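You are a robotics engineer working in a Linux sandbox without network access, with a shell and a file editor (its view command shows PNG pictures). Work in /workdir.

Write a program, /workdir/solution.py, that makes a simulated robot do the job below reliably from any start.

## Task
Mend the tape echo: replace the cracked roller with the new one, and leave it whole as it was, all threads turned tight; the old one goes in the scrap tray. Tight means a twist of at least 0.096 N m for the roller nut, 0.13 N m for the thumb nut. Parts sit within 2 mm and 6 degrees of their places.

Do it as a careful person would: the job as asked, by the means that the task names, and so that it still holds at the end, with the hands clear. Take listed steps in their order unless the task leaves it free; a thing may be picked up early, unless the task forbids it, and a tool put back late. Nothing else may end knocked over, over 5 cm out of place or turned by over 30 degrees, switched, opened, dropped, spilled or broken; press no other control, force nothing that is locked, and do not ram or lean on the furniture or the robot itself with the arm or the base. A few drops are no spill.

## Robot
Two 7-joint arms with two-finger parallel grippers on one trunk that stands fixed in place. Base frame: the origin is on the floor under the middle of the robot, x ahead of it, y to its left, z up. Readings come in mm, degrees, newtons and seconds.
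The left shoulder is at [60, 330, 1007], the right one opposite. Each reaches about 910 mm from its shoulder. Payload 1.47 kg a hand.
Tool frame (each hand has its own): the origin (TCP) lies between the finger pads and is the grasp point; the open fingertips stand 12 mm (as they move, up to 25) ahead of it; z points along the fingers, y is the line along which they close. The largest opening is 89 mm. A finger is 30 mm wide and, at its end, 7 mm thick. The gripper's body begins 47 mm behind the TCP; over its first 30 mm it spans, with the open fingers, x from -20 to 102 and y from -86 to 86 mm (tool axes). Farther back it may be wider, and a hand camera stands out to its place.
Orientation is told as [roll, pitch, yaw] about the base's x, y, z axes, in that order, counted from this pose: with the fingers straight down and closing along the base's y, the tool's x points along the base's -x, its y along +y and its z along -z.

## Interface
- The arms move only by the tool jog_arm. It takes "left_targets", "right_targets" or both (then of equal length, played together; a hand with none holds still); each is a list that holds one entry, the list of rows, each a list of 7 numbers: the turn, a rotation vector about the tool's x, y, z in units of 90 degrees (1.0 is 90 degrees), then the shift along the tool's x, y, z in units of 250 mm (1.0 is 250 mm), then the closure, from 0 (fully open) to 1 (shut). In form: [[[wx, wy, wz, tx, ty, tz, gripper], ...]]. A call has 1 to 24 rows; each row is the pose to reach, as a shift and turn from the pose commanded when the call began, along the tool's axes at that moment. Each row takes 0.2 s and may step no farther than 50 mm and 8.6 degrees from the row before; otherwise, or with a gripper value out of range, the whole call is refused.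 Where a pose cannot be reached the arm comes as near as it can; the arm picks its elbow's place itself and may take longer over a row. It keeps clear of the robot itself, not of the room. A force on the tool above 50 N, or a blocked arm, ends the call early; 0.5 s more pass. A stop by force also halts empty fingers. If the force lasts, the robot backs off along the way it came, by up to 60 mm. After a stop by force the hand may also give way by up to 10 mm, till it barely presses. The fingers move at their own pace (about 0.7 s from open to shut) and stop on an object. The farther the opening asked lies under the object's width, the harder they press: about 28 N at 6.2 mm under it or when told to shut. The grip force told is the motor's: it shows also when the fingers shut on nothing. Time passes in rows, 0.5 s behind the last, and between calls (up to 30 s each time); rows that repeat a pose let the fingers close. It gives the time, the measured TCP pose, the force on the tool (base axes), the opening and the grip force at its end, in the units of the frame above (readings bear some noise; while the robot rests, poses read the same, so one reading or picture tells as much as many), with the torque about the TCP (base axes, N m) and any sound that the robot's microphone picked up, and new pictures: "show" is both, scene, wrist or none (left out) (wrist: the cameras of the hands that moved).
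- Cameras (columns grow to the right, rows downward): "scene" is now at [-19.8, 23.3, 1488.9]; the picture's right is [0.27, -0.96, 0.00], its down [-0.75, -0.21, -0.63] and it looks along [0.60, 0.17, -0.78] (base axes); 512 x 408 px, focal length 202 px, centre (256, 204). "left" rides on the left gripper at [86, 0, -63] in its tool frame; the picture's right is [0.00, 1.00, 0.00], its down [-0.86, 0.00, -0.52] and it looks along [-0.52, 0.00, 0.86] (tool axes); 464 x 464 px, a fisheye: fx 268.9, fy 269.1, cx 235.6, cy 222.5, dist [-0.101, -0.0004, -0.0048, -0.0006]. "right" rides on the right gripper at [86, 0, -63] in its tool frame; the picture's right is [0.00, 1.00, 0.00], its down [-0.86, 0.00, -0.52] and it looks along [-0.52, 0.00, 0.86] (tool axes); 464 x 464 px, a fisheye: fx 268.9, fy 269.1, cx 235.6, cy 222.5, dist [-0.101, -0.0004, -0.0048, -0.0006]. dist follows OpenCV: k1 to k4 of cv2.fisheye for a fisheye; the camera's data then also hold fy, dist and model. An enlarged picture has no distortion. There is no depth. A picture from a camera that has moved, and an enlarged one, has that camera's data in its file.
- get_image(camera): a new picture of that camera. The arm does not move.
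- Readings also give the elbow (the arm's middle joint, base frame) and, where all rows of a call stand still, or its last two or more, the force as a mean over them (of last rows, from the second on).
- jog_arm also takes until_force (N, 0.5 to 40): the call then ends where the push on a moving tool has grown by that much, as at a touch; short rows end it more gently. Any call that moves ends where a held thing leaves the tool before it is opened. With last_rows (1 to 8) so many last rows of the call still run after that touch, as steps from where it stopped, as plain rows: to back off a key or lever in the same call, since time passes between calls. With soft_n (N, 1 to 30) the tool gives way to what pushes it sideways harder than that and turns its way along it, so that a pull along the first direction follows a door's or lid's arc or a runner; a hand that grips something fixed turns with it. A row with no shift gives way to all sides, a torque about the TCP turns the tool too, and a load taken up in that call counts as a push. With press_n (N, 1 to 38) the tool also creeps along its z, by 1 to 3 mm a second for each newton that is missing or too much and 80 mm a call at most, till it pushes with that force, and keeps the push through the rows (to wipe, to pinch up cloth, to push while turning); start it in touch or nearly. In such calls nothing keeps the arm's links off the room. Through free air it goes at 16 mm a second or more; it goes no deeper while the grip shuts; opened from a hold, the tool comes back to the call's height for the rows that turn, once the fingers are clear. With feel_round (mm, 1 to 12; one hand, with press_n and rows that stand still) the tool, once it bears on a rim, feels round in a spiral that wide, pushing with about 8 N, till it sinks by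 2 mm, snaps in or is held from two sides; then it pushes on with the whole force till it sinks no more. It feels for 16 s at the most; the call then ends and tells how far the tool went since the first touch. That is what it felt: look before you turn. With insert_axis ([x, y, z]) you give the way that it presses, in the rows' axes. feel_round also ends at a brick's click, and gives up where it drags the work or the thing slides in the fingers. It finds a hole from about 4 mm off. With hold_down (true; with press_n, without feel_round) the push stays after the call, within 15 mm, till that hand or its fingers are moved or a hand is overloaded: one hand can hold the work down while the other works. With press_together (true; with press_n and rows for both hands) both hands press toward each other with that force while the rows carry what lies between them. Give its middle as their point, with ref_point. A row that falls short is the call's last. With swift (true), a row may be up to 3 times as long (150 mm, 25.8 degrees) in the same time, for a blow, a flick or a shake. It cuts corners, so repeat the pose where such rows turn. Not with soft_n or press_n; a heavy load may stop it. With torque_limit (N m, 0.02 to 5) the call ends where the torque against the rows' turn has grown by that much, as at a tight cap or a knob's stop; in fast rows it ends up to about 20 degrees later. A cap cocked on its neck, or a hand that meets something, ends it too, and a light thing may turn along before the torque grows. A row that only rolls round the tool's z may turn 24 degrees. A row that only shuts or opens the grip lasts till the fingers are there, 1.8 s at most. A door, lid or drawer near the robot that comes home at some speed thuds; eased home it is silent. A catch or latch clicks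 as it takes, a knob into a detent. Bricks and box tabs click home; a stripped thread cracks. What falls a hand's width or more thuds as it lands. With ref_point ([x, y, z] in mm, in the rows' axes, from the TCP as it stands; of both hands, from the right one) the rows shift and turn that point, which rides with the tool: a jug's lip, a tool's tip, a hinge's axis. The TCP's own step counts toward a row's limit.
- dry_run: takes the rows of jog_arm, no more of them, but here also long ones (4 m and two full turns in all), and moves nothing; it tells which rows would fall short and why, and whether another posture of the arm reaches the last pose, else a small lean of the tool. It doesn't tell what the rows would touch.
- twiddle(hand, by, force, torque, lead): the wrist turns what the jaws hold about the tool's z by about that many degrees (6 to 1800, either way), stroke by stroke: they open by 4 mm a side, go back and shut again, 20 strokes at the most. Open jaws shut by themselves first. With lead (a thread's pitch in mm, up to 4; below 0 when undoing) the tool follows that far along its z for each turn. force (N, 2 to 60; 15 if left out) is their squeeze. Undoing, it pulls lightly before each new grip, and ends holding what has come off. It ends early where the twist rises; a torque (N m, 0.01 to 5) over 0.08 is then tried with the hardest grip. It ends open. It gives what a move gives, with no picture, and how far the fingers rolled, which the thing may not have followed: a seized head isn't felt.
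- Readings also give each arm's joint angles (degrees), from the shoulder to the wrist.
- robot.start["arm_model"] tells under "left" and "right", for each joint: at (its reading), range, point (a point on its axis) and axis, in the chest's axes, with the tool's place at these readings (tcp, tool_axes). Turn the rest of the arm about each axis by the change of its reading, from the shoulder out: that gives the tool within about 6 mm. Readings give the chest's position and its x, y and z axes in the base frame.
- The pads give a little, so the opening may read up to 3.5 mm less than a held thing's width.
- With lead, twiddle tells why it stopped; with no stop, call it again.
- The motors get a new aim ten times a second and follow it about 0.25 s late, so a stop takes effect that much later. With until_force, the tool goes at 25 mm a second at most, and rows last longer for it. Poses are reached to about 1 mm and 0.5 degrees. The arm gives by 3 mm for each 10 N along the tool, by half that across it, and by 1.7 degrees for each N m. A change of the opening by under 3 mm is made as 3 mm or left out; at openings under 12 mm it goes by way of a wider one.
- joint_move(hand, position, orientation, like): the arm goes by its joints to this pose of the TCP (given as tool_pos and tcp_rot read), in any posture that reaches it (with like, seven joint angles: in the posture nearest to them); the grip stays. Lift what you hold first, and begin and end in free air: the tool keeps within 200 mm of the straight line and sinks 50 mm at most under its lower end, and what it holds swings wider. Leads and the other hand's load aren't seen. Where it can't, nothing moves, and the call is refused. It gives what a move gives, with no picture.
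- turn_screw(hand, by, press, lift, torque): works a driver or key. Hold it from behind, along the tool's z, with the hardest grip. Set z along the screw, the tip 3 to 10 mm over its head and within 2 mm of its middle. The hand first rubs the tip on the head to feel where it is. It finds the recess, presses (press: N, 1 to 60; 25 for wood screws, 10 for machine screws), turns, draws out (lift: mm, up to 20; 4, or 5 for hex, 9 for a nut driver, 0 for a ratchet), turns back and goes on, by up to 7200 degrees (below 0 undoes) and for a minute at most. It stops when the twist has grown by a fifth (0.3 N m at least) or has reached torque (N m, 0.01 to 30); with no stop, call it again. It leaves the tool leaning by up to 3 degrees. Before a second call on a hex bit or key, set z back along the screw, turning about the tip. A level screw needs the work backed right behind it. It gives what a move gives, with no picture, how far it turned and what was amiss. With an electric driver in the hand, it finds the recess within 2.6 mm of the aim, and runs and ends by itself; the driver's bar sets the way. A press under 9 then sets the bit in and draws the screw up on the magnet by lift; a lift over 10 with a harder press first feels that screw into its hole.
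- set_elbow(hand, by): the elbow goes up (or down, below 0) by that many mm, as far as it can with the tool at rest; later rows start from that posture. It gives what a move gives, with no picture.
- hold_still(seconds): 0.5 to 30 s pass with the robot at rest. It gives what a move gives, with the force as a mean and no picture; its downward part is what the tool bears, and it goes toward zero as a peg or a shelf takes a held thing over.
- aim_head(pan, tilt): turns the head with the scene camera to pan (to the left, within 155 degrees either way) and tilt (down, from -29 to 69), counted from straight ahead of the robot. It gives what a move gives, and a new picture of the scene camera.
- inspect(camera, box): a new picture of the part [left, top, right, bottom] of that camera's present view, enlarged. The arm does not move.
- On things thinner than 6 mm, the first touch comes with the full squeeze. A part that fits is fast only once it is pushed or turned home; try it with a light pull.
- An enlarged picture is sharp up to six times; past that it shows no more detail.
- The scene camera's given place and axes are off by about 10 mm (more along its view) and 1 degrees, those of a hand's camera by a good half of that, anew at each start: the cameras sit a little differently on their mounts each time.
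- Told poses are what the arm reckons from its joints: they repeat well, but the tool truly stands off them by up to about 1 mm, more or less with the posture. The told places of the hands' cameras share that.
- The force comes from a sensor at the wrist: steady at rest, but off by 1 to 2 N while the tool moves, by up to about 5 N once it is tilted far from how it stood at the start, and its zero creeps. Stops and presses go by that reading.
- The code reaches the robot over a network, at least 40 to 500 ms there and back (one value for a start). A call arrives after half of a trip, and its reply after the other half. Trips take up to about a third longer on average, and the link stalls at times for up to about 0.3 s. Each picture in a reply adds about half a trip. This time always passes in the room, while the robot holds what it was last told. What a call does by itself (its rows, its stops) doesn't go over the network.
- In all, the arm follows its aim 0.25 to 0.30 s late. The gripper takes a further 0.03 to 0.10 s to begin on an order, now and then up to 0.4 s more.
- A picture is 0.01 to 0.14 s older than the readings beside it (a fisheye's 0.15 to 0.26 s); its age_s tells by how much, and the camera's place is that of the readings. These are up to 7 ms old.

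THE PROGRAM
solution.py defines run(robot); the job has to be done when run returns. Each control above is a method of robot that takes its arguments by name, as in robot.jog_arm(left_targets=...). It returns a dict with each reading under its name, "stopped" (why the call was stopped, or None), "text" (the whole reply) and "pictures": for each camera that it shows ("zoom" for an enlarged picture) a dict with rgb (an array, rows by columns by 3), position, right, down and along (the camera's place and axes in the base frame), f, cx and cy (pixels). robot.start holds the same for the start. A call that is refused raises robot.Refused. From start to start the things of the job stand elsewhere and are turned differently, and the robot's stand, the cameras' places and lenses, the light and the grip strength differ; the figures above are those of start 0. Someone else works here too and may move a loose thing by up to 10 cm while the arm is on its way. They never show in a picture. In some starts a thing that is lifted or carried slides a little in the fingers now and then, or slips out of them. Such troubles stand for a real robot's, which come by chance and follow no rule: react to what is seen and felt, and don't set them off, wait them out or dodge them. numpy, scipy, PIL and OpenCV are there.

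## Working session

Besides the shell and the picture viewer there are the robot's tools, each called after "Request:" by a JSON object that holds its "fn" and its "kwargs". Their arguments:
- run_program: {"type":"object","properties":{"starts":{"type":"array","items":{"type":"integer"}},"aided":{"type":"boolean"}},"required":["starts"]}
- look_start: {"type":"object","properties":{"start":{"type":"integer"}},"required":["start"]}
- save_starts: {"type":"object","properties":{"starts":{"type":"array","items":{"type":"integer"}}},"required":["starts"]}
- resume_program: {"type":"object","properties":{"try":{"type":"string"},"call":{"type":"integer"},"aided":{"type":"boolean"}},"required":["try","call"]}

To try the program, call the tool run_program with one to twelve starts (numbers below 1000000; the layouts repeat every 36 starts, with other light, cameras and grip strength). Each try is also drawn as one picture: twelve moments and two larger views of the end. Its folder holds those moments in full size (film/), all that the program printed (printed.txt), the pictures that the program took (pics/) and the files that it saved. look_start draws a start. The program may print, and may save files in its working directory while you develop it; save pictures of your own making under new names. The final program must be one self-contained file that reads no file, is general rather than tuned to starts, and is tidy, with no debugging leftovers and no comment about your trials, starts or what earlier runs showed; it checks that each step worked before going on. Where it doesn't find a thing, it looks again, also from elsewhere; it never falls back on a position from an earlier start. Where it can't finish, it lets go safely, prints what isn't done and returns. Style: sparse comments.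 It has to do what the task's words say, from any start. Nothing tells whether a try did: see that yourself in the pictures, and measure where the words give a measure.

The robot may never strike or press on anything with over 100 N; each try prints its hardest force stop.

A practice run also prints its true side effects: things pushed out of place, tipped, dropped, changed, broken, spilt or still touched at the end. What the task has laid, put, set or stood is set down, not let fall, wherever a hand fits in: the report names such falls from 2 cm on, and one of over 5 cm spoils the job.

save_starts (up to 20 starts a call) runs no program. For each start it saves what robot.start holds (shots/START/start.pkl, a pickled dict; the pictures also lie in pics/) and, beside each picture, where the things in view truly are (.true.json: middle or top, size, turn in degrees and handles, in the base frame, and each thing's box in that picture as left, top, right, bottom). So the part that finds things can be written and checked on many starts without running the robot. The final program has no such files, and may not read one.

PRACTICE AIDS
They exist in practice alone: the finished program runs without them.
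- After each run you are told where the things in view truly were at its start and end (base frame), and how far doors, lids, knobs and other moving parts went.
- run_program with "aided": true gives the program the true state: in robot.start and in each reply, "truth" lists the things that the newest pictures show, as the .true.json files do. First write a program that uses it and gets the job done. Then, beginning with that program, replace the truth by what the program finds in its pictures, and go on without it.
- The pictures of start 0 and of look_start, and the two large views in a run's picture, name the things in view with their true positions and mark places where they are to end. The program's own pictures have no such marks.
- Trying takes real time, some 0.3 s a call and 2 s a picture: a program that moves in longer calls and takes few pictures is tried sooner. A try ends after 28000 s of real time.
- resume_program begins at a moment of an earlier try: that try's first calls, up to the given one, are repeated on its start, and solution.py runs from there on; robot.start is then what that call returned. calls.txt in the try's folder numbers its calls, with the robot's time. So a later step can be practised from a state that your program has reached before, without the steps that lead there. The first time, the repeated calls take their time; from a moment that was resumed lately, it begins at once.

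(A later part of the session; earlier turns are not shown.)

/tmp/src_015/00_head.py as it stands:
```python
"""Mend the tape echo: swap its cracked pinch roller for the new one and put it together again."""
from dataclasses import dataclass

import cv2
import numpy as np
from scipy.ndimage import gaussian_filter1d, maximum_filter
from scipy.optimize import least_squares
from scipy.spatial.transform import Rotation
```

```bash
cd /workdir; cat src/00_head.py src/05_parts.py src/50_job.py
```

```text
"""Mend the tape echo: swap its cracked pinch roller for the new one and put it together again."""
from contextlib import suppress
from dataclasses import dataclass, replace

import cv2
import numpy as np
from scipy.linalg import block_diag
from scipy.ndimage import gaussian_filter1d, maximum_filter
from scipy.optimize import least_squares
from scipy.spatial.transform import Rotation

UP = np.array([0.0, 0.0, 1.0])
DOWN = np.diag([-1.0, 1.0, -1.0])

# The echo's own frame lies on the table midway between the two studs, x to its back, y to its left (mm).
DECK, COVER_TOP, STUD_TIP, SPINDLE_TIP = 56.0, 99.0, 107.0, 89.2
STUD_Y, SPINDLE_Y = 75.0, -25.0
# Boxes as x from, x to, y from, y to, top.
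BODY = (-60, 150, -150, 150, DECK)
CHAMBER = (62, 135, -102, 102, 73)
FITTINGS = ((-77, -60, -50, 50, 42), (17, 26, -105, 105, 76), (3, 18, 8, 63, 72), (-6, 6, 69, 81, STUD_TIP),
            (-6, 6, -81, -69, STUD_TIP), (-4, 4, -29, -21, SPINDLE_TIP))
TRAY_X, TRAY_Y, TRAY_FLOOR, TRAY_RIM = 45.0, 60.0, 4.0, 25.0
HEADROOM = 19.0     # kept over all that the hand or its load passes
CRUISE = STUD_TIP + HEADROOM
TRIES = 12


class Trouble(Exception):
    """A step has not worked out."""


class Missing(Trouble):
    """A part has been looked for everywhere in vain."""


def turn_z(yaw):
    return Rotation.from_euler("z", yaw, degrees=True).as_matrix()


def righting(axis):
    """The rotation vector, in degrees, that sets an axis upright."""
    hinge = np.cross(axis, UP)
    return np.degrees(hinge / np.sinc(np.arccos(np.clip(axis[2], -1, 1)) / np.pi))


def apart(a, b):
    return float(np.hypot(a[0] - b[0], a[1] - b[1]))


def level(place, z):
    return np.array([place[0], place[1], z], float)


def circle(radius, count=96, y=0.0, z=0.0):
    """Points and outward normals along a circle."""
    angles = np.arange(count) * 2 * np.pi / count
    ways = np.stack([np.cos(angles), np.sin(angles), 0 * angles], -1)
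    return np.array([radius * ways + [0, y, z], ways])


def rectangle(x0, x1, y0, y1, pitch):
    """Points and outward normals along a rectangle."""
    xs, ys = np.arange(x0 + pitch / 2, x1, pitch), np.arange(y0 + pitch / 2, y1, pitch)
    edges = [((x, y, 0), (0, way, 0)) for y, way in ((y0, -1), (y1, 1)) for x in xs]
    edges += [((x, y, 0), (way, 0, 0)) for x, way in ((x0, -1), (x1, 1)) for y in ys]
    return np.array(edges, float).swapaxes(0, 1)


@dataclass(frozen=True, eq=False)
class Kind:
    width: float
    height: float
    edges: tuple            # the outlines on its top, the sharpest first
    warmth: tuple = (-1, 1)  # how much more red than blue its face may be
    bite: float = 2.0       # height of the fingertips over its underside in a grip
    aside: float = 0.0      # how far off the fingers' middle it is held, to spare the tape
    eye: float = 3.3        # radius of the ring in its middle
    length: float = 0.0     # if it is not round
    hollow: float = 0.0     # depth of the recess under its top
    twist: float = 0.0      # N m to which it is tightened

    @property
    def span(self):
        """The length of its middle line."""
        return max(0.0, self.length - self.width)

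    @property
    def asides(self):
        """How far off the fingers' middle it may be taken where it is hemmed in."""
        return [way * offset for offset in (6, 11, *np.arange(20, self.span / 2, 10)) for way in (-1, 1)]

    @property
    def lane(self):
        """The x at which it passes along the deck in front of the works."""
        return min(-38, -21 - self.width / 2)

    @property
    def opening(self):
        """The opening with which the fingers pass round it."""
        return self.width + 9


BORE = np.hstack([circle(3.3, 48, z=-1), circle(4.3, 48)])
LID = np.hstack([rectangle(-27.8, 27.8, -91.8, 91.8, 2), *(circle(3.75, 24, y) for y in (-STUD_Y, STUD_Y)),
                 *(rectangle(x - 0.9, x + 0.9, -50.5, 50.5, 3.5) for x in (-6, 0, 6))])
THUMB_NUT = Kind(24, 12, (circle(3.3), circle(11.4)), twist=0.2)
ROLLER_NUT = Kind(21, 10, (circle(3.3), circle(10.0)), twist=0.15)
COLLAR = Kind(17, 8, (np.hstack([BORE, circle(8.45, 48), circle(9, 48, z=-0.55)]),))
NEW_ROLLER = Kind(27, 14, (circle(7.0), BORE, circle(13.8, z=-0.8)), warmth=(-1, 0.3), bite=7, aside=5, eye=7)
OLD_ROLLER = replace(NEW_ROLLER, warmth=(0.13, 1))
COVER = Kind(56, 15, (LID,), bite=3, length=184, hollow=12)


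@dataclass(eq=False)
class Part:
    name: str
    kind: Kind
    seat: np.ndarray        # places are those of the middle of the underside
    tip: float              # level of the end of the stud or spindle that it sits on
    place: np.ndarray
    yaw: float = 0.0
    fitted: bool = True
    lost: bool = False
    misses: int = 0         # how often a nut has not caught its thread with this face up


class Grip:
    """How a part lies in the fingers; noted while it still stands where it was taken."""

    def __init__(self, hand, part, view=None, tilt=(0, 0, 0)):
        self.hand, self.kind, self.view = hand, part.kind, view
        self.place, self.yaw = part.place, part.yaw
        self.tcp, self.axes = hand.measured()
        self.first = view and find_lie(view, self.kind, self.place, self.yaw, self.axes)
        self.frame = self.axes.T @ Rotation.from_rotvec(tilt, degrees=True).as_matrix() @ turn_z(self.yaw)
        if view:
            hand.point = (self.place - self.tcp) @ self.axes

    def check(self):
        """Allow for a slide in the fingers, as far as the part can be made out between them."""
        if self.first is None:
            return
        now = find_lie(self.hand.look_again(self.view), self.kind, self.place, self.yaw, self.axes)
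        if now is not None and np.abs(now - self.first).max() > 0.7:
            shift, tilt = np.split(now - self.first, 2)
            tilt, tall = Rotation.from_rotvec(tilt, degrees=True).as_matrix(), self.kind.height * UP
            self.hand.point = (self.place + tall + shift - tilt @ tall - self.tcp) @ self.axes
            self.frame = self.axes.T @ tilt @ turn_z(self.yaw)

    def outline(self):
        """Points that fill the part's underside, from its middle along the tool's axes."""
        x, y = np.meshgrid(np.linspace(-0.5, 0.5, 5) * self.kind.width,
                           np.linspace(-0.5, 0.5, 15) * (self.kind.width + self.kind.span))
        return np.stack([x, y, 0 * x], -1).reshape(-1, 3) @ self.frame.T

    def lean(self, turn):
        """The lean of the tool that sets the part upright."""
        return righting(self.hand.attitude(turn, np.zeros(3)) @ self.frame[:, 2])

    def turn_for(self, yaw):
        """The turn of the hand that gives the part this yaw."""
        way = self.hand.attitude(self.hand.turn, self.lean(self.hand.turn)) @ self.frame[:, 0]
        return self.hand.turn + self.hand.sign * ((yaw - np.degrees(np.arctan2(way[1], way[0])) + 180) % 360 - 180)


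class Job(Bench):
    """The handling of the parts. A step raises Trouble where it fails, and can then be begun again."""

    def prepare(self):
        for hand in self.hands:
            hand.rest()
        self.find_echo()
        nuts = {hand.side: self.persist(self.calibrate, hand)
                for hand in sorted(self.hands, key=lambda hand: hand is not self.busy)}
        across = nuts["left"] - nuts["right"]
        if abs(np.linalg.norm(across) - 2 * STUD_Y) > 5:
            raise Trouble("the thumb nuts are not where they belong")
        self.origin = (nuts["left"] + nuts["right"]) / 2 - COVER_TOP * UP
        self.yaw = np.degrees(np.arctan2(-across[0], across[1]))

        def fitted(name, kind, y, z, tip):
            return Part(name, kind, self.at(0, y, z), self.origin[2] + tip, self.at(0, y, z), self.yaw)

        self.parts = [fitted("left thumb nut", THUMB_NUT, STUD_Y, COVER_TOP, STUD_TIP),
                      fitted("right thumb nut", THUMB_NUT, -STUD_Y, COVER_TOP, STUD_TIP),
                      fitted("head cover", COVER, 0, COVER_TOP - COVER.height, STUD_TIP),
                      fitted("roller nut", ROLLER_NUT, SPINDLE_Y, 82, SPINDLE_TIP),
                      fitted("spacer collar", COLLAR, SPINDLE_Y, 74, SPINDLE_TIP),
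                      fitted("cracked roller", OLD_ROLLER, SPINDLE_Y, 60, SPINDLE_TIP),
                      fitted("new roller", NEW_ROLLER, SPINDLE_Y, 60, SPINDLE_TIP)]
        roller = self.parts[-1]
        roller.fitted, roller.lost = False, True
        self.map_table(roller)
        if roller.lost or not self.approach(self.use(self.nearest(roller.place)), roller):
            self.persist(self.locate, roller)

    def persist(self, step, *arguments):
        for self.attempt in range(TRIES):
            try:
                return step(*arguments)
            except Trouble as trouble:
                print(f"Trouble: {trouble}.")
                self.recover()
                if self.attempt == TRIES - 1 or isinstance(trouble, Missing):
                    raise

    def recover(self):
        """Empty the working hand and lift it clear."""
        hand = self.busy
        for lay_down in (self.park, self.park, self.let_go):
            if hand.load:
                with suppress(Trouble):
                    hand.go(hold=3)
                    lay_down(hand, hand.load)
        if hand.load:
            raise Trouble(f"the {hand.load.name} cannot be laid down")
        if hand.closure == 1:
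            hand.fingers(hand.read("opening") + 9)
        self.rise(hand)

    def carry(self, hand, place, turn):
        """Bring the load over a place, low above all that lies between and round the echo's works."""
        part, corners = hand.load, [hand.place, place]
        if apart(*corners) > 40 and max(map(self.support, corners)) >= DECK:
            corners[1:1] = [self.at(part.kind.lane, np.clip(self.local(end)[1], -190, 190), 0) for end in corners
                            if part.kind is not THUMB_NUT or apart(end, part.seat) > 10]
        along = np.cumsum([0, *map(apart, corners, corners[1:])])
        shares = np.linspace(0, 1, 2 + int(max(along[-1] / 20, abs(turn - hand.turn) / 7)))
        xs, ys = (np.interp(shares * along[-1], along, values) for values in np.transpose(corners)[:2])
        turns = hand.turn + shares * (turn - hand.turn)
        outline = np.vstack([gripper_points(part.kind.width, False) - hand.point, self.grip.outline()])
        least = []
        for x, y, turned in zip(xs, ys, turns):
            axes = hand.attitude(turned, hand.lean_for(np.array([x, y, self.origin[2] + DECK]), turned))
            least.append(self.headroom(outline @ axes.T + [x, y, 0], part))
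        least[0], least[-1] = max(least[0], hand.place[2]), max(least[-1], (place + self.standoff)[2])
        rows = np.arange(len(shares))
        zs = (least - 20 * np.maximum(np.abs(rows - rows[:, None]) - 1, 0)).max(1)
        stops = np.column_stack([xs, ys, zs, turns])
        hand.follow([np.r_[stop, hand.lean_for(stop[:3], stop[3])] for stop in stops], 30)
        hand.straighten()

    def let_go(self, hand, part):
        """For want of a better place, lower the part onto the deck."""
        place = self.at(part.kind.lane, 0, DECK)
        self.carry(hand, place, self.grip.turn_for(self.yaw) if part.kind.length else hand.turn)
        hand.go(place - 10 * UP, step=2.5, until_force=4)
        part.place, part.yaw, part.fitted, part.lost = hand.actual, self.yaw, False, True
        self.release(hand, part)

    def hover(self, hand, part, turn):
        if abs(turn - hand.turn) > 5:
            self.over(hand, part.place, turn)
        if hand.lower(part.place + self.standoff, turn) or not self.measure(hand, part, 6):
            part.lost = True
            raise Trouble(f"the {part.name} is no longer where it was")

    def grasp(self, hand, part):
        """Lower the open fingers round the part and shut them."""
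        turn = hand.turn
        if part.kind.length:
            turn += (hand.sign * part.yaw - turn) % 180 - 90
        lean = hand.lean_for(part.place, turn)
        sunk = 15 * np.sin(np.radians(np.linalg.norm(lean))) + 2 - part.kind.bite
        place = part.place + max(0, sunk) * UP
        self.close_on(hand, part, place, turn, lean, (part.kind.height + 3) * UP)

    def close_on(self, hand, part, place, turn, lean, run_up):
        if hand.lower(place + run_up, turn, lean) or hand.go(place, lean=lean, step=4, until_force=8):
            hand.go(hand.place + run_up, lean=hand.lean)
            part.lost = True
            raise Trouble(f"the fingers have met something at the {part.name}")
        hand.fingers(0)
        if not hand.holds(part):
            hand.fingers(part.kind.opening)
            part.lost = True
            raise Trouble(f"the fingers have missed the {part.name}")

    def drag_clear(self, hand, part, top):
        """Draw a part that is hemmed in toward more room, under the shut fingertips."""
        floor = self.support(top)
        ways = [way for way in 25 * circle(1, 16)[1] if self.support(top + 1.4 * way) == floor] or [np.zeros(3)]
        way = max(ways, key=lambda way: self.gaps(np.linspace(top, top + way, 4), part, floor + 1).sum())
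        touches = [(turn, np.array([*offset, fingertip(0)])) for offset in ((0, 0), (11, 0), (-11, 0), (0, 8), (0, -8))
                   for turn in hand.turns(top, self.yaw, 15)]
        rooms = [self.gaps(top + (gripper_points(0, False) - point) @ hand.attitude(turn, np.zeros(3)).T, part).min()
                 for turn, point in touches]
        turn, hand.point = touches[np.minimum(rooms, 4).argmax()]
        part.lost = True
        hand.fingers(0)
        self.over(hand, top, turn)
        if not hand.lower(top + 12 * UP) and hand.go(top - 5 * UP, step=1.6, until_force=2.5):
            hand.go(hand.place + way, step=3, press_n=4)
        hand.go(hand.place + self.standoff, step=10)

    def tip_over(self, hand, part, lean, depth):
        """Lay the part down with the hand leaning that far, camera up; its middle is then depth over the table."""
        hand.load, self.grip = part, Grip(hand, part)
        self.grip.frame = Rotation.from_euler("y", 180 - lean, degrees=True).as_matrix()
        hand.point = hand.point - depth * self.grip.frame[:, 2]
        self.park(hand, part)

    def set_right(self, part, pose):
        """Take up a part that is askew and lay it down; one on its side is laid leaning, so that it tips over flat."""
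        kind, middle, axes = part.kind, pose[:3], pose_axes(pose)
        hand, tilt = self.use(self.nearest(middle)), -righting(axes[:, 2] * np.sign(axes[2, 2]))
        angle = np.linalg.norm(tilt)
        part.yaw = pose[5] if kind.length else np.degrees(np.arctan2(tilt[1], tilt[0]))
        lean = hand.lean_for(middle, 180) if angle > 50 else tilt * min(1, 30 / angle)
        turns = sorted(hand.turns(middle, part.yaw + 90, 180), key=lambda turn: abs(turn - 170))
        grips = [(turn, np.array([aside, 0, fingertip(kind.width) - 4]))
                 for aside in (0, *kind.asides) for turn in turns]
        rooms = [self.room(part, middle, hand.attitude(turn, lean), point) for turn, point in grips]
        if max(rooms) < 0.5:
            self.drag_clear(hand, part, middle + kind.width / 2 * UP)
            raise Trouble(f"the fingers have no room beside the {part.name}")
        turn, hand.point = grips[np.minimum(rooms, 4).argmax()]
        hand.fingers(kind.opening)
        self.over(hand, middle, turn)
        self.close_on(hand, part, middle, turn, lean, -30 * hand.attitude(turn, lean)[:, 2])
        if angle > 50:
            self.tip_over(hand, part, 40, max(0.35 * (kind.width + kind.height), 0.65 * (20 + hand.point[0])))
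            return
        hand.load, self.grip = part, Grip(hand, part, tilt=tilt)
        hand.point = hand.point - kind.height / 2 * self.grip.frame[:, 2]
        hand.go(hand.place + 30 * UP, lean=lean, step=8)
        self.park(hand, part)

    def turn_over(self, nut):
        """Stand a nut on its rim, and set it right from there with its other face up."""
        hand = self.use(self.nearest(nut.place))
        self.find_again(hand, nut)
        self.hover(hand, nut, self.best_grip(hand, nut, nut.place, hand.turns(nut.place, self.yaw, 10)[:6])[0])
        lean = 18 * np.cross(UP, hand.attitude(hand.turn, np.zeros(3))[:, 0])
        hand.point = np.array([0, 0, fingertip(nut.kind.width) + 0.5])
        self.close_on(hand, nut, nut.place + nut.kind.height / 2 * UP, hand.turn, lean, 20 * UP)
        nut.misses = 0
        self.tip_over(hand, nut, 58, nut.kind.width / 2 + 1)
        self.locate(nut)

    def find_again(self, hand, part):
        """Bring the open hand over a part where it was last seen."""
        if not self.approach(hand, part):
            part.lost = True
            raise Trouble(f"the {part.name} is no longer where it was")

    def locate(self, part):
        """Find a lost part, and see that it lies flat."""
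        pose = self.search(part)
        if pose is not None:
            self.set_right(part, pose)
        if part.lost:
            raise Trouble(f"the {part.name} is not where it was laid")

    def note_grip(self, hand, part):
        hand.load = part
        self.grip = Grip(hand, part, self.measure(hand, part, 6))

    def pick(self, part, hand=None):
        """Take up a loose part."""
        if part.lost or not self.approach(self.use(hand or self.nearest(part.place)), part):
            self.locate(part)
            raise Trouble(f"the {part.name} has been found in another place")
        hand = self.busy
        turn, hand.point[0], room = self.best_grip(hand, part, part.place)
        if room < 0.5:
            self.drag_clear(hand, part, part.place + part.kind.height * UP)
            raise Trouble(f"the fingers have no room beside the {part.name}")
        self.hover(hand, part, turn)
        self.grasp(hand, part)
        self.note_grip(hand, part)
        hand.go(hand.place + 15 * UP, lean=hand.lean, step=8)
        return hand

    def set_down(self, hand, part, place, turn):
        self.carry(hand, place, turn)
        self.grip.check()
        if part.kind.length:
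            turn = self.grip.turn_for(self.yaw)
        lean = self.grip.lean(turn)
        landed = (hand.lower(place + 30 * UP, turn, lean)
                  or hand.go(place + 6 * UP, lean=lean, step=5, until_force=5)
                  or hand.go(place - 6 * UP, lean=lean, step=1.6, until_force=3))
        if not landed or hand.actual[2] > place[2] + 7:
            self.bare &= np.linalg.norm((self.grid - place)[..., :2], axis=-1) > 30
            raise Trouble(f"the {part.name} has not come to stand")
        part.place, part.yaw, part.fitted = level(hand.actual, place[2]), self.yaw, False
        self.release(hand, part)

    def release(self, hand, part):
        hand.load = None
        hand.fingers(part.kind.opening)
        hand.go(hand.place + self.standoff, step=20)

    def park(self, hand, part, hands=()):
        steep = np.linalg.norm(self.grip.lean(hand.turn)) > 25
        turns = [self.grip.turn_for(self.yaw)] if part.kind.length else [180] * int(steep)
        self.set_down(hand, part, *self.free_spot(hand, part, [hand, *hands], turns))
        part.lost = not self.measure(hand, part)

    def fetch(self, hand, part):
        """Get a loose part squarely into the hand, by way of a free spot if it lies too far off or hemmed in."""
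        for _ in range(3):
            near = not part.lost and apart(hand.shoulder, part.place) < 700
            holder = self.pick(part, hand if near else None)
            if near and abs(hand.point[0] - part.kind.aside) < 3:
                return
            self.park(holder, part, [hand])
        raise Trouble(f"the {part.name} is not to be gripped squarely")

    def unscrew(self, hand, nut):
        for _ in range(6):
            hand.twiddle(-1800)
            if hand.holds(nut):
                hand.load, self.grip = nut, Grip(hand, nut)
                return
        raise Trouble(f"the {nut.name} does not come off")

    def take_hold(self, part):
        """Grip a part that is on its stud or spindle."""
        hand = self.use(self.nearest(part.seat))
        self.find_again(hand, part)
        self.hover(hand, part, self.seat_turn(hand, part))
        self.grasp(hand, part)
        return hand

    def lift_off(self, part):
        hand = self.take_hold(part)
        if part.kind.twist:
            for other in self.parts:
                if apart(other.seat, part.seat) < 1:
                    other.seat = level(part.place, other.seat[2])
            self.unscrew(hand, part)
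        else:
            if part.kind.length:
                part.seat, self.yaw = level(part.place, part.seat[2]), part.yaw
            self.note_grip(hand, part)
        if hand.go(level(hand.place, max(part.tip + 4, hand.place[2] + 2)), step=4, until_force=15):
            self.release(hand, part)
            part.lost = True
            raise Trouble(f"the {part.name} sticks")
        part.fitted = False
        return hand

    def take_off(self, part, *hands):
        if part.lost:
            self.locate(part)
        if part.fitted:
            self.park(self.lift_off(part), part, hands)
        elif self.local(part.place)[2] > DECK / 2:
            self.park(self.pick(part), part, hands)
        if part.lost:
            raise Trouble(f"the {part.name} is not where it was laid")

    def spot_tray(self, hand):
        """Bring the load over the tray, wherever that stands now."""
        tiles = [self.at(-40, hand.sign * y, 0) for y in (280, 400, 150)]
        for centre in [self.tray, self.tray] * (self.tray is not None) + tiles:
            for _ in range(3):
                self.carry(hand, level(centre, self.origin[2] + 60), 30)
                seen = find_tray(hand.survey(), level(centre, self.origin[2]), 300)
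                if seen is None:
                    break
                self.tray, self.tray_yaw = seen
                if apart(self.tray, centre) < 15:
                    return
                centre = self.tray
        raise Trouble("the scrap tray is nowhere to be seen")

    def discard(self, part):
        hand = self.nearest(self.at(0, 280, 0) if self.tray is None else self.tray)
        if part.lost:
            self.locate(part)
        if part.fitted and self.nearest(part.seat) is hand:
            self.lift_off(part)
        else:
            self.take_off(part, hand)
            self.fetch(hand, part)
        self.spot_tray(hand)
        self.set_down(hand, part, self.tray, 30)
        if not self.measure(hand, part):
            part.lost = True
            raise Trouble(f"the {part.name} is not in the tray")

    def insert(self, hand, part, turn):
        """Lower the held part over the end of its stud or spindle: to its seat, or a nut to its first thread."""
        entry = part.tip - part.kind.hollow
        goal = entry - 1.2 if part.kind.twist else part.seat[2]
        self.carry(hand, part.seat, turn)
        self.grip.check()
        if np.linalg.norm(self.grip.lean(turn)) > 4:
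            raise Trouble(f"the {part.name} does not lie straight in the fingers")
        if part.kind.length:
            turn = self.grip.turn_for(self.yaw)
        hand.go(level(part.seat, part.tip + 4), turn, step=5, until_force=4)
        hand.settle()
        hand.go(level(part.seat, goal - 3), step=1.6, until_force=4)
        for _ in range(3):
            if hand.actual[2] < goal + 0.7:
                return
            hand.go(hold=2, press_n=6, feel_round=3)
            if part.kind.twist:
                return
            hand.go(level(hand.place, goal - 3), step=1.6, until_force=6)
        if hand.actual[2] > goal + 2:
            raise Trouble(f"the {part.name} does not go home")

    def start_thread(self, hand, nut):
        """Turn the nut on under a light push, and try it with a pull."""
        self.insert(hand, nut, 160 + 130 * hand.sign)
        hand.go(turn=160 - 130 * hand.sign, press_n=4)
        hand.go(hand.place + 1.5 * UP)
        if not hand.go(hand.place + 7 * UP, step=1.2, until_force=4):
            nut.misses += 1
            raise Trouble(f"the {nut.name} has not caught its thread")
        hand.go(hand.place - 0.7 * UP)

    def tighten(self, hand, nut):
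        for _ in range(4):
            hand.twiddle(1800, torque=nut.kind.twist)
            if "twist" in (hand.reply["stopped"] or ""):
                hand.go(hand.place + self.standoff, step=20)
                return
        nut.misses += 1
        self.park(self.lift_off(nut), nut)
        raise Trouble(f"the {nut.name} does not come tight")

    def put_on(self, part):
        hand = self.nearest(part.seat)
        if part.lost:
            self.locate(part)
        if part.fitted and not part.kind.twist:
            self.park(self.lift_off(part), part)
        if not part.fitted:
            if part.misses > 1 and self.support(part.place) == 0:
                self.turn_over(part)
            self.fetch(hand, part)
            if part.kind.twist:
                self.start_thread(hand, part)
            else:
                turn = self.grip.turn_for(self.yaw) if part.kind.length else self.seat_turn(hand, part)
                self.insert(hand, part, turn)
            part.place, part.yaw, part.fitted = level(part.seat, hand.actual[2]), self.yaw, True
            self.release(hand, part)
        if part.kind.twist:
            self.tighten(self.take_hold(part), part)
        rise = self.gauge(self.use(hand), part)
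        if rise is None or abs(rise) > 1.5:
            part.lost = True
            raise Trouble(f"the {part.name} is not on its seat")
        part.place = part.seat

    def steps(self):
        left_nut, right_nut, cover, roller_nut, collar, old, new = self.parts
        return [*((f"taking off the {part.name}", self.take_off, part)
                  for part in (left_nut, right_nut, cover, roller_nut, collar)),
                (f"laying the {old.name} in the scrap tray", self.discard, old),
                *((f"fitting the {part.name}", self.put_on, part)
                  for part in (new, collar, roller_nut, cover, right_nut, left_nut))]


def run(robot):
    job = Job(robot)
    todo = ["everything"]
    try:
        job.prepare()
        steps = job.steps()
        todo = [name for name, _, _ in steps]
        for _, step, part in steps:
            job.persist(step, part)
            todo.pop(0)
    except (Trouble, robot.Refused) as trouble:
        print(f"Stopped: {trouble}. Not done: {', '.join(todo)}.")
    try:
        if job.busy:
            job.rest(job.busy)
    except (Trouble, robot.Refused) as trouble:
        print(f"The hand is not back at rest: {trouble}.")
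    if not todo:
        print("The roller is replaced and the echo is closed.")
```

```bash
cd /workdir; cat src/30_hand.py src/40_bench.py
```

```text
def fingertip(opening):
    """How far the fingertips stand ahead of the TCP."""
    return np.sqrt(56.9 ** 2 - (opening / 2 - 8) ** 2) - 31.65


def grip_point(kind):
    """Where the middle of a gripped part's underside lies in the tool's frame."""
    return np.array([kind.aside, 0, fingertip(kind.width) + kind.bite])


def gripper_points(opening, sight_line=True):
    """Points of the tool's frame that fill the undersides of fingers, knuckles, body and camera, and its sight line."""
    half = opening / 2
    slabs = [(-15, 15, half + 8, fingertip(opening)), (-15, 15, half + 15, 0), (-19, 19, half + 42, -15),
             (-20, 105, 86, -45), (-45, 135, 86, -75)]
    if sight_line:
        slabs += [(15, 25, 8, 0), (30, 45, 5, -15), (45, 60, 3, -30)]
    return np.array([(x, y, z) for x0, x1, side, z in slabs
                     for x in np.linspace(x0, x1, 2 + (x1 - x0) // 12) for y in np.linspace(-side, side, 13)])


class Hand:
    """One arm. Its pose is the place of a working point, the turn about the upright (counted the way that
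    the wrist has room for) and a lean that lengthens its reach."""

    WRIST_REACH, WRIST_OUT, WRIST_UP = 645.0, 76.0, 247.0
    REST_TURN, REST_JOINTS = 40, [0, -3, 0, 115, 0, 68, -140]

    def __init__(self, robot, side):
        self.robot, self.side, self.reply = robot, side, robot.start
        self.sign = 1 if side == "left" else -1
        joint = np.array(robot.start["arm_model"][side]["point"][0])
        self.shoulder = np.array(robot.start["chest position"]) + joint @ np.array(robot.start["chest axes"])
        self.rest_place = self.shoulder + [460, 0, 0]
        self.lens = robot.start["pictures"][side]
        tcp, axes = self.measured()
        self.eye = camera_axes(self.lens) @ (self.lens["position"] - tcp)
        self.lens_pose = tcp, axes
        self.mount = np.zeros(6)
        self.point = np.zeros(3)
        self.closure = 0.0
        self.load = None
        self.settled = True
        self.pose = self.measured_pose()

    def read(self, name):
        return self.reply[f"{self.side}_{name}"]

    def measured(self):
        turn = Rotation.from_euler("xyz", self.read("tcp_rot"), degrees=True).as_matrix()
        return np.array(self.read("tool_pos"), float), turn @ DOWN

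    def measured_pose(self):
        tcp, axes = self.measured()
        lean = -righting(-axes[:, 2])
        upright = Rotation.from_rotvec(-lean, degrees=True).as_matrix() @ axes @ DOWN
        turn = self.sign * np.degrees(np.arctan2(upright[1, 0], upright[0, 0]))
        turn += 360 * round((self.read("joint angles")[6] + 160 - turn) / 360)
        return np.r_[tcp, turn, lean]

    def attitude(self, turn, lean):
        return Rotation.from_rotvec(lean, degrees=True).as_matrix() @ turn_z(self.sign * turn) @ DOWN

    @property
    def turn(self):
        return self.pose[3]

    @property
    def lean(self):
        return self.pose[4:]

    @property
    def place(self):
        return self.pose[:3] + self.attitude(self.turn, self.lean) @ self.point

    @property
    def actual(self):
        tcp, axes = self.measured()
        return tcp + axes @ self.point

    def lean_for(self, place, turn):
        """The least lean with which the working point gets to place."""
        away = place - self.attitude(turn, np.zeros(3)) @ (self.point * [1, 1, 0]) - self.shoulder
        angles = np.radians(np.arange(0, 45, 0.25))
        length = self.WRIST_UP + self.point[2]
        out = np.hypot(*away[:2]) - self.WRIST_OUT * np.cos(angles) - length * np.sin(angles)
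        up = away[2] + length * np.cos(angles) - self.WRIST_OUT * np.sin(angles)
        angle = angles[np.maximum(np.hypot(out, up), self.WRIST_REACH).argmin()]
        return np.degrees(angle) * np.cross(away, UP) / np.hypot(*away[:2])

    def turns(self, place, yaw, step):
        """The turns that the wrist has room for at place, in steps from the given yaw."""
        away = place - self.shoulder
        least = 10 + self.sign * np.degrees(np.arctan2(away[1], away[0]))
        return np.arange(least + (self.sign * yaw - least) % step, least + 325, step)

    def call(self, control, **arguments):
        """Give the robot an order, and see that the load is still in the fingers afterwards."""
        try:
            self.reply, self.settled = control(**arguments), False
        except self.robot.Refused as refusal:
            raise Trouble(f"the {self.side} arm cannot do as told ({refusal})") from refusal
        part = self.load
        if part and not self.holds(part):
            self.load, self.pose = None, self.measured_pose()
            part.place, part.fitted, part.lost = self.place, False, True
            raise Trouble(f"the {part.name} has slipped out of the fingers")

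    def jog(self, rows, **options):
        self.call(self.robot.jog_arm, **{f"{self.side}_targets": [np.array(rows).tolist()]}, **options)

    def settle(self):
        """Let the arm come to rest, and draw the commanded pose toward the measured one."""
        if not self.settled:
            self.call(self.robot.hold_still, seconds=0.5)
            miss = self.measured_pose() - self.pose
            self.pose = self.pose + miss * (1 if np.abs(miss).max() > 1 else 0.35)
            self.settled = True

    def tool_pose(self, stop):
        return np.r_[stop[:3] - self.attitude(stop[3], stop[4:]) @ self.point, stop[3:]]

    def follow(self, stops, step, hold=0, **guard):
        """Lead the working point through stops (place, turn and lean); tells whether a guard has ended the move."""
        path = [np.r_[self.place, self.pose[3:]]]
        for stop in stops:
            way = stop - path[-1]
            count = int(max(np.linalg.norm(way[:3]) / step, (abs(way[3]) + np.linalg.norm(way[4:])) / 8)) + 1
            path += list(np.linspace(path[-1], stop, count + 1)[1:])
        poses = [self.tool_pose(stop) for stop in path[1:] + path[-1:] * hold]
        for stretch in np.array_split(poses, (len(poses) + 20) // 21):
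            self.jog([self.row(pose) for pose in stretch], **guard)
            stopped, self.pose = self.reply["stopped"], stretch[-1]
            miss = np.abs(self.measured_pose() - self.pose).max()
            if stopped or miss > 15:
                break
        if stopped or miss > 3 or "press_n" in guard:
            self.pose = self.measured_pose()
        if not guard and (stopped or miss > 15):
            raise Trouble(f"the {self.side} hand did not get where it should ({stopped or 'out of reach'})")
        return bool(stopped)

    def go(self, place=None, turn=None, lean=None, step=40.0, **options):
        """Move the working point in a straight line; tells whether a guard has ended the move."""
        place = self.place if place is None else place
        turn = self.turn if turn is None else turn
        begin = np.r_[self.place, self.pose[3:]]
        way = np.r_[place, turn, self.lean_for(place, turn) if lean is None else lean] - begin
        stopped = self.follow([begin + way], step, **options)
        if stopped and "until_force" in options:
            self.pose = self.tool_pose(begin + way * ((self.actual - begin[:3]) @ way[:3]) / (way[:3] @ way[:3] + 1e-6))
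        return stopped

    def lower(self, place, turn=None, lean=None):
        """Go down through what should be free air; tells whether something was in the way."""
        return self.go(place, turn, lean, step=10, until_force=12)

    def row(self, pose):
        axes = self.attitude(self.turn, self.lean)
        turn = Rotation.from_matrix(axes.T @ self.attitude(pose[3], pose[4:])).as_rotvec(degrees=True)
        return [*turn / 90, *(pose[:3] - self.pose[:3]) @ axes / 250, self.closure]

    def straighten(self):
        """Bring the elbow back over the arm's line once it has wandered off."""
        joints = self.read("joint angles")
        if abs(joints[2]) > 30 and joints[1] > 15:
            self.call(self.robot.set_elbow, hand=self.side, by=150)

    def rest(self):
        """From free air, take up the posture that leaves the joints most room."""
        if np.abs(np.subtract(self.read("joint angles"), self.REST_JOINTS)).max() > 20:
            with suppress(Trouble):
                self.call(self.robot.joint_move, hand=self.side, position=self.rest_place.tolist(),
                          orientation=[0, 0, self.sign * self.REST_TURN], like=self.REST_JOINTS)
            self.pose = self.measured_pose()

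    def fingers(self, opening):
        self.closure = float(np.clip(1 - opening / 89, 0, 1))
        self.jog([[0] * 6 + [self.closure]] * 2)

    def holds(self, part):
        return self.read("finger_force") > 5 and abs(self.read("opening") - part.kind.width) < 4

    def twiddle(self, by, **options):
        self.call(self.robot.twiddle, hand=self.side, by=by, force=20, lead=float(np.sign(by)), **options)
        self.closure = 1.0 if self.read("finger_force") > 5 else 1 - self.read("opening") / 89
        self.pose = self.measured_pose()

    def snap(self, box=None):
        if box is None:
            return dict(self.robot.get_image(camera=self.side)["pictures"][self.side], box=None)
        return dict(self.robot.inspect(camera=self.side, box=box)["pictures"]["zoom"], box=box)

    def survey(self, box=None):
        """A picture, with its camera set where the tool's own readings put it."""
        self.settle()
        picture = self.snap(box)
        return View(dict(picture, position=self.measured()[0] + self.eye @ camera_axes(picture)), self.mount)

    def look(self, centre, half, length=0.0, yaw=0.0):
        """The sharpest picture of what lies within half of a point, or of a line of that length through it."""
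        self.settle()
        (tcp, axes), (lens_tcp, lens_axes), lens = self.measured(), self.lens_pose, View(self.lens, self.mount)
        points = centre + np.vstack([circle(half, 12, y)[0] for y in (-length / 2, length / 2)]) @ turn_z(yaw).T
        points = lens_tcp + (points - tcp) @ axes @ lens_axes.T
        ends = np.array(lens.rgb.shape[1::-1])
        pixels = np.clip(lens.project(points), 0, ends)
        size = int(max(np.ptp(pixels, axis=0).max(), 78))
        if size > 270:
            return self.survey()
        left, top = np.clip((pixels.min(0) + pixels.max(0) - size) / 2, 0, ends - size).astype(int).tolist()
        return self.survey([left, top, left + size, top + size])

    def look_again(self, view):
        """The same picture anew, as if the hand had not moved since."""
        return View(dict(view.picture, rgb=self.snap(view.picture["box"])["rgb"]), self.mount)


class Bench:
    """What is known of the echo and the table, and the looking that keeps it true."""

    # The hand's turn, and where the thumb nut lies off its fingertips (tool axes).
    CALIBRATION = ((30, 0, 0, 16), (30, -70, 0, 30), (30, 20, 60, 50), (30, 20, -60, 50), (120, 0, 0, 16),
                   (210, 0, 0, 16), (210, 70, 0, 30), (210, 0, 0, 70))

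    def __init__(self, robot):
        self.hands = [Hand(robot, "left"), Hand(robot, "right")]
        self.busy, self.attempt = None, 0
        self.origin, self.yaw = None, 0.0
        self.parts, self.tray, self.tray_yaw = [], None, 0.0
        self.grid = self.bare = None
        self.random = np.random.default_rng(0)

    @property
    def standoff(self):
        """The way up from a part to where it is looked at; another one at each attempt."""
        return (35 + 6 * (self.attempt % 5)) * UP

    def at(self, x, y, z):
        return self.origin + turn_z(self.yaw) @ [x, y, z]

    def local(self, points):
        return (points - self.origin) @ turn_z(self.yaw)

    def use(self, hand):
        if self.busy not in (None, hand):
            self.rest(self.busy)
        self.busy = hand
        return hand

    def nearest(self, place):
        return min(self.hands, key=lambda hand: apart(hand.shoulder, place))

    def rise(self, hand):
        if self.origin is not None and hand.place[2] < self.origin[2] + CRUISE - 2:
            hand.go(level(hand.place, self.origin[2] + CRUISE), step=25)

    def over(self, hand, place, turn, height=None):
        """Cross to a place at a safe height."""
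        self.rise(hand)
        height = height or max(CRUISE, self.local(place + self.standoff)[2])
        hand.go(level(place, self.origin[2] + height), turn, step=30)
        hand.straighten()

    def rest(self, hand):
        self.rise(hand)
        hand.go(hand.rest_place - hand.point[2] * UP, hand.REST_TURN)
        hand.rest()

    def peer(self, hand, place, turn, height):
        """Bring the open hand, for a look, as near over a place as it safely gets."""
        if abs(hand.read("joint angles")[2]) > 40:
            self.rest(hand)
        x, y, _ = self.local(place)
        away = level(self.at(x, np.clip(y, -450, 450), 0) - hand.shoulder, 0)
        reach = np.linalg.norm(away)
        self.rise(hand)
        hand.fingers(89)
        self.over(hand, hand.shoulder + away * np.clip(reach, 400, 700) / reach, turn, height)

    def within_reach(self, place):
        x, y, _ = self.local(place)
        return abs(x) < 175 and abs(y) < 560

    def boxes(self, but=None):
        """Everything that stands on the table, as boxes in the echo's frame."""
        boxes = [BODY, CHAMBER, *FITTINGS]
        things = []
        if self.tray is not None:
            walls = rectangle(3 - TRAY_X, TRAY_X - 3, 3 - TRAY_Y, TRAY_Y - 3, 12)[0] @ turn_z(self.tray_yaw).T
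            things = [(self.tray, TRAY_X - 15, 0)] + [(self.tray + wall, 6, TRAY_RIM - TRAY_FLOOR) for wall in walls]
        for part in self.parts:
            if part is not but and not part.lost:
                half = part.kind.span / 2
                things += [(part.place + turn_z(part.yaw) @ [0, y, 0], part.kind.width / 2, part.kind.height)
                           for y in np.linspace(-half, half, 1 + int(half / 16))]
        for place, half, height in things:
            x, y, z = self.local(place)
            boxes.append((x - half, x + half, y - half, y + half, z + height))
        return np.array(boxes)

    def gaps(self, points, but=None, floor=-1):
        """Distance of each point from the nearest thing that rises over floor."""
        x, y, z = np.moveaxis(self.local(points), -1, 0)
        gaps, boxes = np.full(x.shape, np.inf), self.boxes(but)
        for x0, x1, y0, y1, top in boxes[boxes[:, 4] > floor]:
            outside = np.maximum([np.maximum(x0 - x, x - x1), np.maximum(y0 - y, y - y1), z - top], 0)
            gaps = np.minimum(gaps, np.linalg.norm(outside, axis=0))
        return gaps

    def headroom(self, points, but):
        """How far the points have to be raised to keep clear above everything near them."""
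        x, y, z = self.local(points).T[..., None]
        x0, x1, y0, y1, top = self.boxes(but).T
        near = (x > x0 - 7) & (x < x1 + 7) & (y > y0 - 7) & (y < y1 + 7)
        return (np.where(near, top, COVER.height) + HEADROOM - z).max()

    def support(self, place):
        """The height over the table at which a loose thing would lie there."""
        x, y, _ = self.local(place)
        tops = [top for x0, x1, y0, y1, top in (BODY, CHAMBER) if x0 < x < x1 and y0 < y < y1]
        if self.tray is not None and np.all(np.abs((place - self.tray) @ turn_z(self.tray_yaw))[:2] < (TRAY_X, TRAY_Y)):
            tops.append(TRAY_FLOOR)
        for part in self.parts:
            offset = np.abs((place - part.place) @ turn_z(part.yaw))
            if not part.lost and offset[0] < part.kind.width / 2 and offset[1] < part.kind.length / 2:
                tops.append(part.place[2] + part.kind.height - self.origin[2])
        return max(tops, default=0.0)

    def find_echo(self):
        ahead = np.mean([hand.shoulder for hand in self.hands], 0) + [640, 0, -260]
        views = [View(hand.lens) for hand in self.hands]
        for side in (0, 150, -150, None):
            found = []
            for view in views:
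                _, place, yaw = match_echo(view, ahead, 350, np.arange(-90, 91, 15), np.arange(-42, 43, 3), 5)
                found.append(refine_echo(view, place, yaw))
            for _, place, yaw in sorted(found, key=lambda guess: -guess[0]):
                hand = self.use(self.nearest(place))
                hand.go(level(place - [40, 0, 0], max(place[2] + 280, ahead[2] + 260)), 30)
                score, place, yaw = refine_echo(hand.survey(), place, yaw)
                if score > 0.4:
                    self.origin, self.yaw = place, yaw
                    return
            if side is not None:
                hand = self.use(self.nearest(ahead + [0, side, 0]))
                hand.go(ahead + [-130, side, 330], 30)
                views = [hand.survey()]
        raise Trouble("the tape echo is nowhere to be seen")

    def calibrate(self, hand):
        """Find how the hand's camera sits, from a thumb nut that is touched and then seen from several sides.
        Gives the place of that nut."""
        self.use(hand).point = np.array([0, 0, fingertip(8)])
        nut, tall = self.at(0, hand.sign * STUD_Y, COVER_TOP), THUMB_NUT.height * UP
        self.over(hand, nut - [30, 0, 0], 30, COVER_TOP + 67)
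        top = find_mark(hand.look(nut + tall, 42), nut + tall, 26)
        if top is None:
            raise Trouble("a thumb nut is not to be seen")
        hand.fingers(8)
        hand.go(top + 30 * UP)
        if not hand.go(top - 60 * UP, step=1.6, until_force=2.5):
            raise Trouble("a thumb nut is not to be felt")
        touched = level(top, hand.actual[2] - THUMB_NUT.width / 2 * np.radians(np.linalg.norm(hand.lean)))
        hand.go(touched + 16 * UP)
        hand.fingers(70)
        sightings = []
        for turn, *offset in self.CALIBRATION:
            hand.go(touched - hand.attitude(turn, np.zeros(3)) @ offset, turn)
            hand.straighten()
            view = hand.look(touched, 40)
            seen = find_mark(view, touched, 26)
            if seen is not None:
                sightings.append((view.picture, view.project(seen)))
        if len(sightings) < 6:
            raise Trouble("a thumb nut is not to be seen from all sides")
        mount, top, misfit = fit_mount(sightings, touched)
        if misfit > 0.4:
            raise Trouble(f"the {hand.side} camera's pictures do not agree")
        hand.mount = mount
        if apart(top, touched) > 16:
            raise Trouble("the fingers may have touched down beside a thumb nut")
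        self.origin = top - tall - turn_z(self.yaw) @ [0, hand.sign * STUD_Y, COVER_TOP]
        return top - tall

    def map_table(self, roller):
        """Note where the table is bare, where the tray stands and where the new roller seems to be."""
        self.grid = level_grid(self.origin, 620, 5)
        self.bare = np.zeros(self.grid.shape[:2], bool)
        x, y, _ = np.moveaxis(self.local(self.grid), -1, 0)
        best = 0.0
        for hand in sorted(self.hands, key=lambda hand: hand is not self.busy):
            self.use(hand).fingers(89)
            self.over(hand, self.at(-60, hand.sign * 260, 0), 30, 220)
            view = hand.survey()
            self.bare |= table_colour(view, self.grid, (np.abs(x) < 100) & (np.abs(y - hand.sign * 300) < 130))
            if self.tray is None:
                self.tray, self.tray_yaw = find_tray(view, self.origin, 520) or (None, 0.0)
            centre = level(hand.place + [50, 0, 0], self.origin[2])
            for score, place, _ in match_part(view, roller.kind, centre, 0, 260, 12):
                if score > best and self.within_reach(place) and self.gaps(place, roller) > 8:
                    best, roller.place, roller.lost = score, place, False

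    def look_at(self, hand, kind, place, yaw, half):
        return hand.look(place + kind.height * UP, kind.width / 2 + half + 3, kind.span, yaw)

    def measure(self, hand, part, half=14):
        """Correct the part's place from a close picture; gives that picture, or None if the part is not there."""
        view = self.look_at(hand, part.kind, part.place, part.yaw, half)
        seen = sight(view, part.kind, part.place, part.yaw, half, 0.28 if part.fitted or hand.load else 0.5)
        if seen is None:
            return None
        part.place, part.yaw = seen
        return view

    def approach(self, hand, part, half=14):
        """Bring the open hand over the part; false if it is not there."""
        hand.point = grip_point(part.kind)
        self.rise(hand)
        hand.fingers(part.kind.opening)
        turn = self.seat_turn(hand, part) if part.fitted else self.best_grip(hand, part, part.place)[0]
        self.over(hand, part.place, turn + np.sign(150 - turn) * 25 * (self.attempt % 3))
        return self.measure(hand, part, half)

    def gauge(self, hand, part):
        """How high the part sits over its seat; None unless it is on its stud or spindle."""
        highest = part.tip - part.seat[2] - part.kind.hollow + 2
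        view = self.look_at(hand, part.kind, part.seat + highest / 2 * UP, self.yaw, highest / 2 + 4)
        return find_rise(view, part.kind, part.seat, self.yaw, highest)

    def guesses(self, view, part, centre):
        """Places and yaws at which the part seems to lie near centre, on whatever is under it."""
        others = [other for other in self.parts if other is not part and not other.lost and not other.kind.length]
        found = []
        for height in {self.support(spot) for spot in level_grid(centre, 105, 15).reshape(-1, 3)}:
            matches = match_part(view, part.kind, level(centre, self.origin[2] + height), self.yaw, 110, 4, 80)
            found += [(score, place, yaw) for score, place, yaw in matches
                      if score > 0.2 and abs(self.support(place) - height) < 1 and self.within_reach(place)
                      and all(apart(place, other.place) > 10 for other in others)]
        return [guess[1:] for guess in sorted(found, key=lambda guess: -guess[0])[:3]]

    def askew_guesses(self, view, part, centre):
        """Poses in which the cover seems to lean, or a round part to lie on its side, near centre."""
        kind, swarms = part.kind, []
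        for cell in level_grid(level(centre, self.origin[2]), 75, 75).reshape(-1, 3):
            if kind.length:
                poses = self.random.uniform([-38, -38, 10, -35, -25, -40], [38, 38, 110, 35, 25, 40], (1000, 6))
                swarms.append(poses + np.r_[cell, 0, 0, self.yaw])
                continue
            places = level_grid(cell + kind.width / 2 * UP, 38, 2).reshape(-1, 3)
            places[self.gaps(places) < 2] += DECK * UP
            sight_lines = np.linspace(places, 0.6 * places + 0.4 * view.origin, 30)
            places = places[self.gaps(sight_lines).min(0) > 1]
            if len(places):
                swarms.append(np.array([(*place, *tilt) for place in places for tilt in 90 * circle(1, 24)[1, :12]]))
        spread = (3, 3, 3, 2, 3, 2) if kind.length else (2, 2, 0, 8, 8, 0)
        fits = swarms and fit_poses([view], kind, swarms, spread, self.random)
        return [pose for score, pose in fits if score > 0.55 and self.within_reach(pose[:3])][:2]

    def verify(self, hand, part, pose):
        """The part's pose from close pictures all round a guess, or None if it is not there."""
        kind, middle, views = part.kind, pose[:3], []
        for turn in (30, 120, 210, 290):
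            stand = middle + hand.attitude(turn, np.zeros(3)) @ [50, 0, 0]
            self.peer(hand, stand, turn, max(140, self.local(middle)[2] + 70 + kind.length / 3))
            views.append(hand.look(middle, 45 + kind.length / 2))
        spread = np.array((3, 3, 3, 2, 3, 2) if kind.length else (3, 3, 3, 12, 12, 0))
        swarms = pose + 1.4 * spread * self.random.normal(size=(4, 4000, 6))
        score, pose = fit_poses(views, kind, swarms, spread, self.random)[0]
        possible = kind.length or (self.gaps(pose[:3]) > 1 and abs(pose_axes(pose)[2, 2]) < 0.98)
        return pose if score > 0.6 and possible else None

    def scan(self, part, centre, turn):
        """Look for a lost part near centre; gives its pose if it is found askew."""
        hand = self.use(self.nearest(centre))
        self.peer(hand, centre - hand.attitude(turn, np.zeros(3)) @ [30, 0, 0], turn, 200)
        view = hand.look(level(centre, self.origin[2] + self.support(centre)), 125 + part.kind.length / 2)
        for part.place, part.yaw in self.guesses(view, part, centre):
            if self.measure(hand, part, 8) and self.approach(hand, part, 5):
                part.lost = False
                return None
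        for guess in self.askew_guesses(view, part, centre):
            pose = self.verify(hand, part, guess)
            if pose is not None:
                part.place = pose[:3]
                return pose
        return None

    def search(self, part):
        """Look for a part that has been moved or has fallen, outward from where it was last.
        Gives its pose if it is found askew."""
        last = part.place
        part.fitted, part.lost = False, True
        if apart(last, part.seat) < 60:
            hand = self.use(self.nearest(part.seat))
            hand.fingers(70)
            self.over(hand, part.seat, self.seat_turn(hand, part))
            rise = self.gauge(hand, part)
            if rise is not None:
                part.place, part.yaw, part.fitted, part.lost = part.seat + rise * UP, self.yaw, True, False
                return None
        tiles = [last] + [self.at(x, y, 0) for x in (-70, 130) for y in np.arange(-510, 511, 170)]
        stops = [(tile, turn) for tile in tiles for turn in (30, 150, 250)]
        for centre, turn in sorted(stops, key=lambda stop: apart(stop[0], last) + 2 * stop[1]):
            with suppress(Trouble):
                pose = self.scan(part, centre, turn)
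                if pose is not None or not part.lost:
                    return pose
        part.place = last
        raise Missing(f"the {part.name} is nowhere to be seen")

    def seat_turn(self, hand, part):
        """The turn at which the fingers go in beside the tape, or across the cover."""
        return hand.sign * self.yaw + (90 if part.kind.length else 180)

    def room(self, part, place, axes, point):
        """The gap that the open hand keeps to all else, with the given point of its frame at place."""
        points = place + (gripper_points(part.kind.opening) - point) @ axes.T
        return min(self.gaps(points, part).min(), 20)

    def best_grip(self, hand, part, place, turns=None):
        """The hand's turn and the part's offset in the fingers that leave most room for a grip, and that room.
        With turns given, only these are tried, and with the part held squarely."""
        kind, rated = part.kind, []
        asides = kind.asides if turns is None else []
        if turns is None:
            turns = hand.turns(place, part.yaw + 90, 180) if kind.length else hand.turns(place, self.yaw, 10)
        for aside in (kind.aside, *asides):
            for turn in turns:
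                lean = hand.lean_for(place, turn)
                axes = hand.attitude(turn, lean)
                room = self.room(part, place, axes, [aside, *grip_point(kind)[1:]])
                rated.append((room - 0.02 * abs(turn - 40) - abs(lean @ axes[:, 0]), turn, aside, room))
            roomy = [grip for grip in rated if grip[-1] > 3]
            if roomy:
                return max(roomy)[1:]
        return max(rated, key=lambda grip: grip[-1])[1:]

    def free_spot(self, hand, part, hands, turns):
        """A bare place near the hand, within easy reach of the given hands, and a turn at which to lay the part."""
        free = self.bare & (self.gaps(self.grid, part) > 8)
        room = cv2.distanceTransform(free.astype(np.uint8), cv2.DIST_L2, 5) * 5
        half = part.kind.span / 2
        shifts = [np.rint(turn_z(self.yaw)[:2, 1] * y / 5).astype(int) for y in np.linspace(-half, half, 5)]
        room = np.min([np.roll(room, shift, (0, 1)) for shift in shifts], 0) - part.kind.width / 2
        local = self.local(self.grid)
        usable = (local[..., 0] < 40) & (np.abs(local[..., 1]) < 470)
        for other in hands:
            reach = np.linalg.norm((self.grid - other.shoulder)[..., :2], axis=-1)
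            usable &= (reach > 400) & (reach < 680)
        cost = np.linalg.norm((self.grid - hand.place)[..., :2], axis=-1) - 10 * np.minimum(room, 60)
        for margin in (20, 6):
            spots = usable & (room > margin)
            for place in self.grid[spots][np.argsort(cost[spots])][:600:4]:
                turn, _, gap = self.best_grip(hand, part, place, turns or hand.turns(place, self.yaw, 10))
                if gap > margin / 2:
                    return place, turn
        raise Trouble(f"there is no room to lay the {part.name} down")
```

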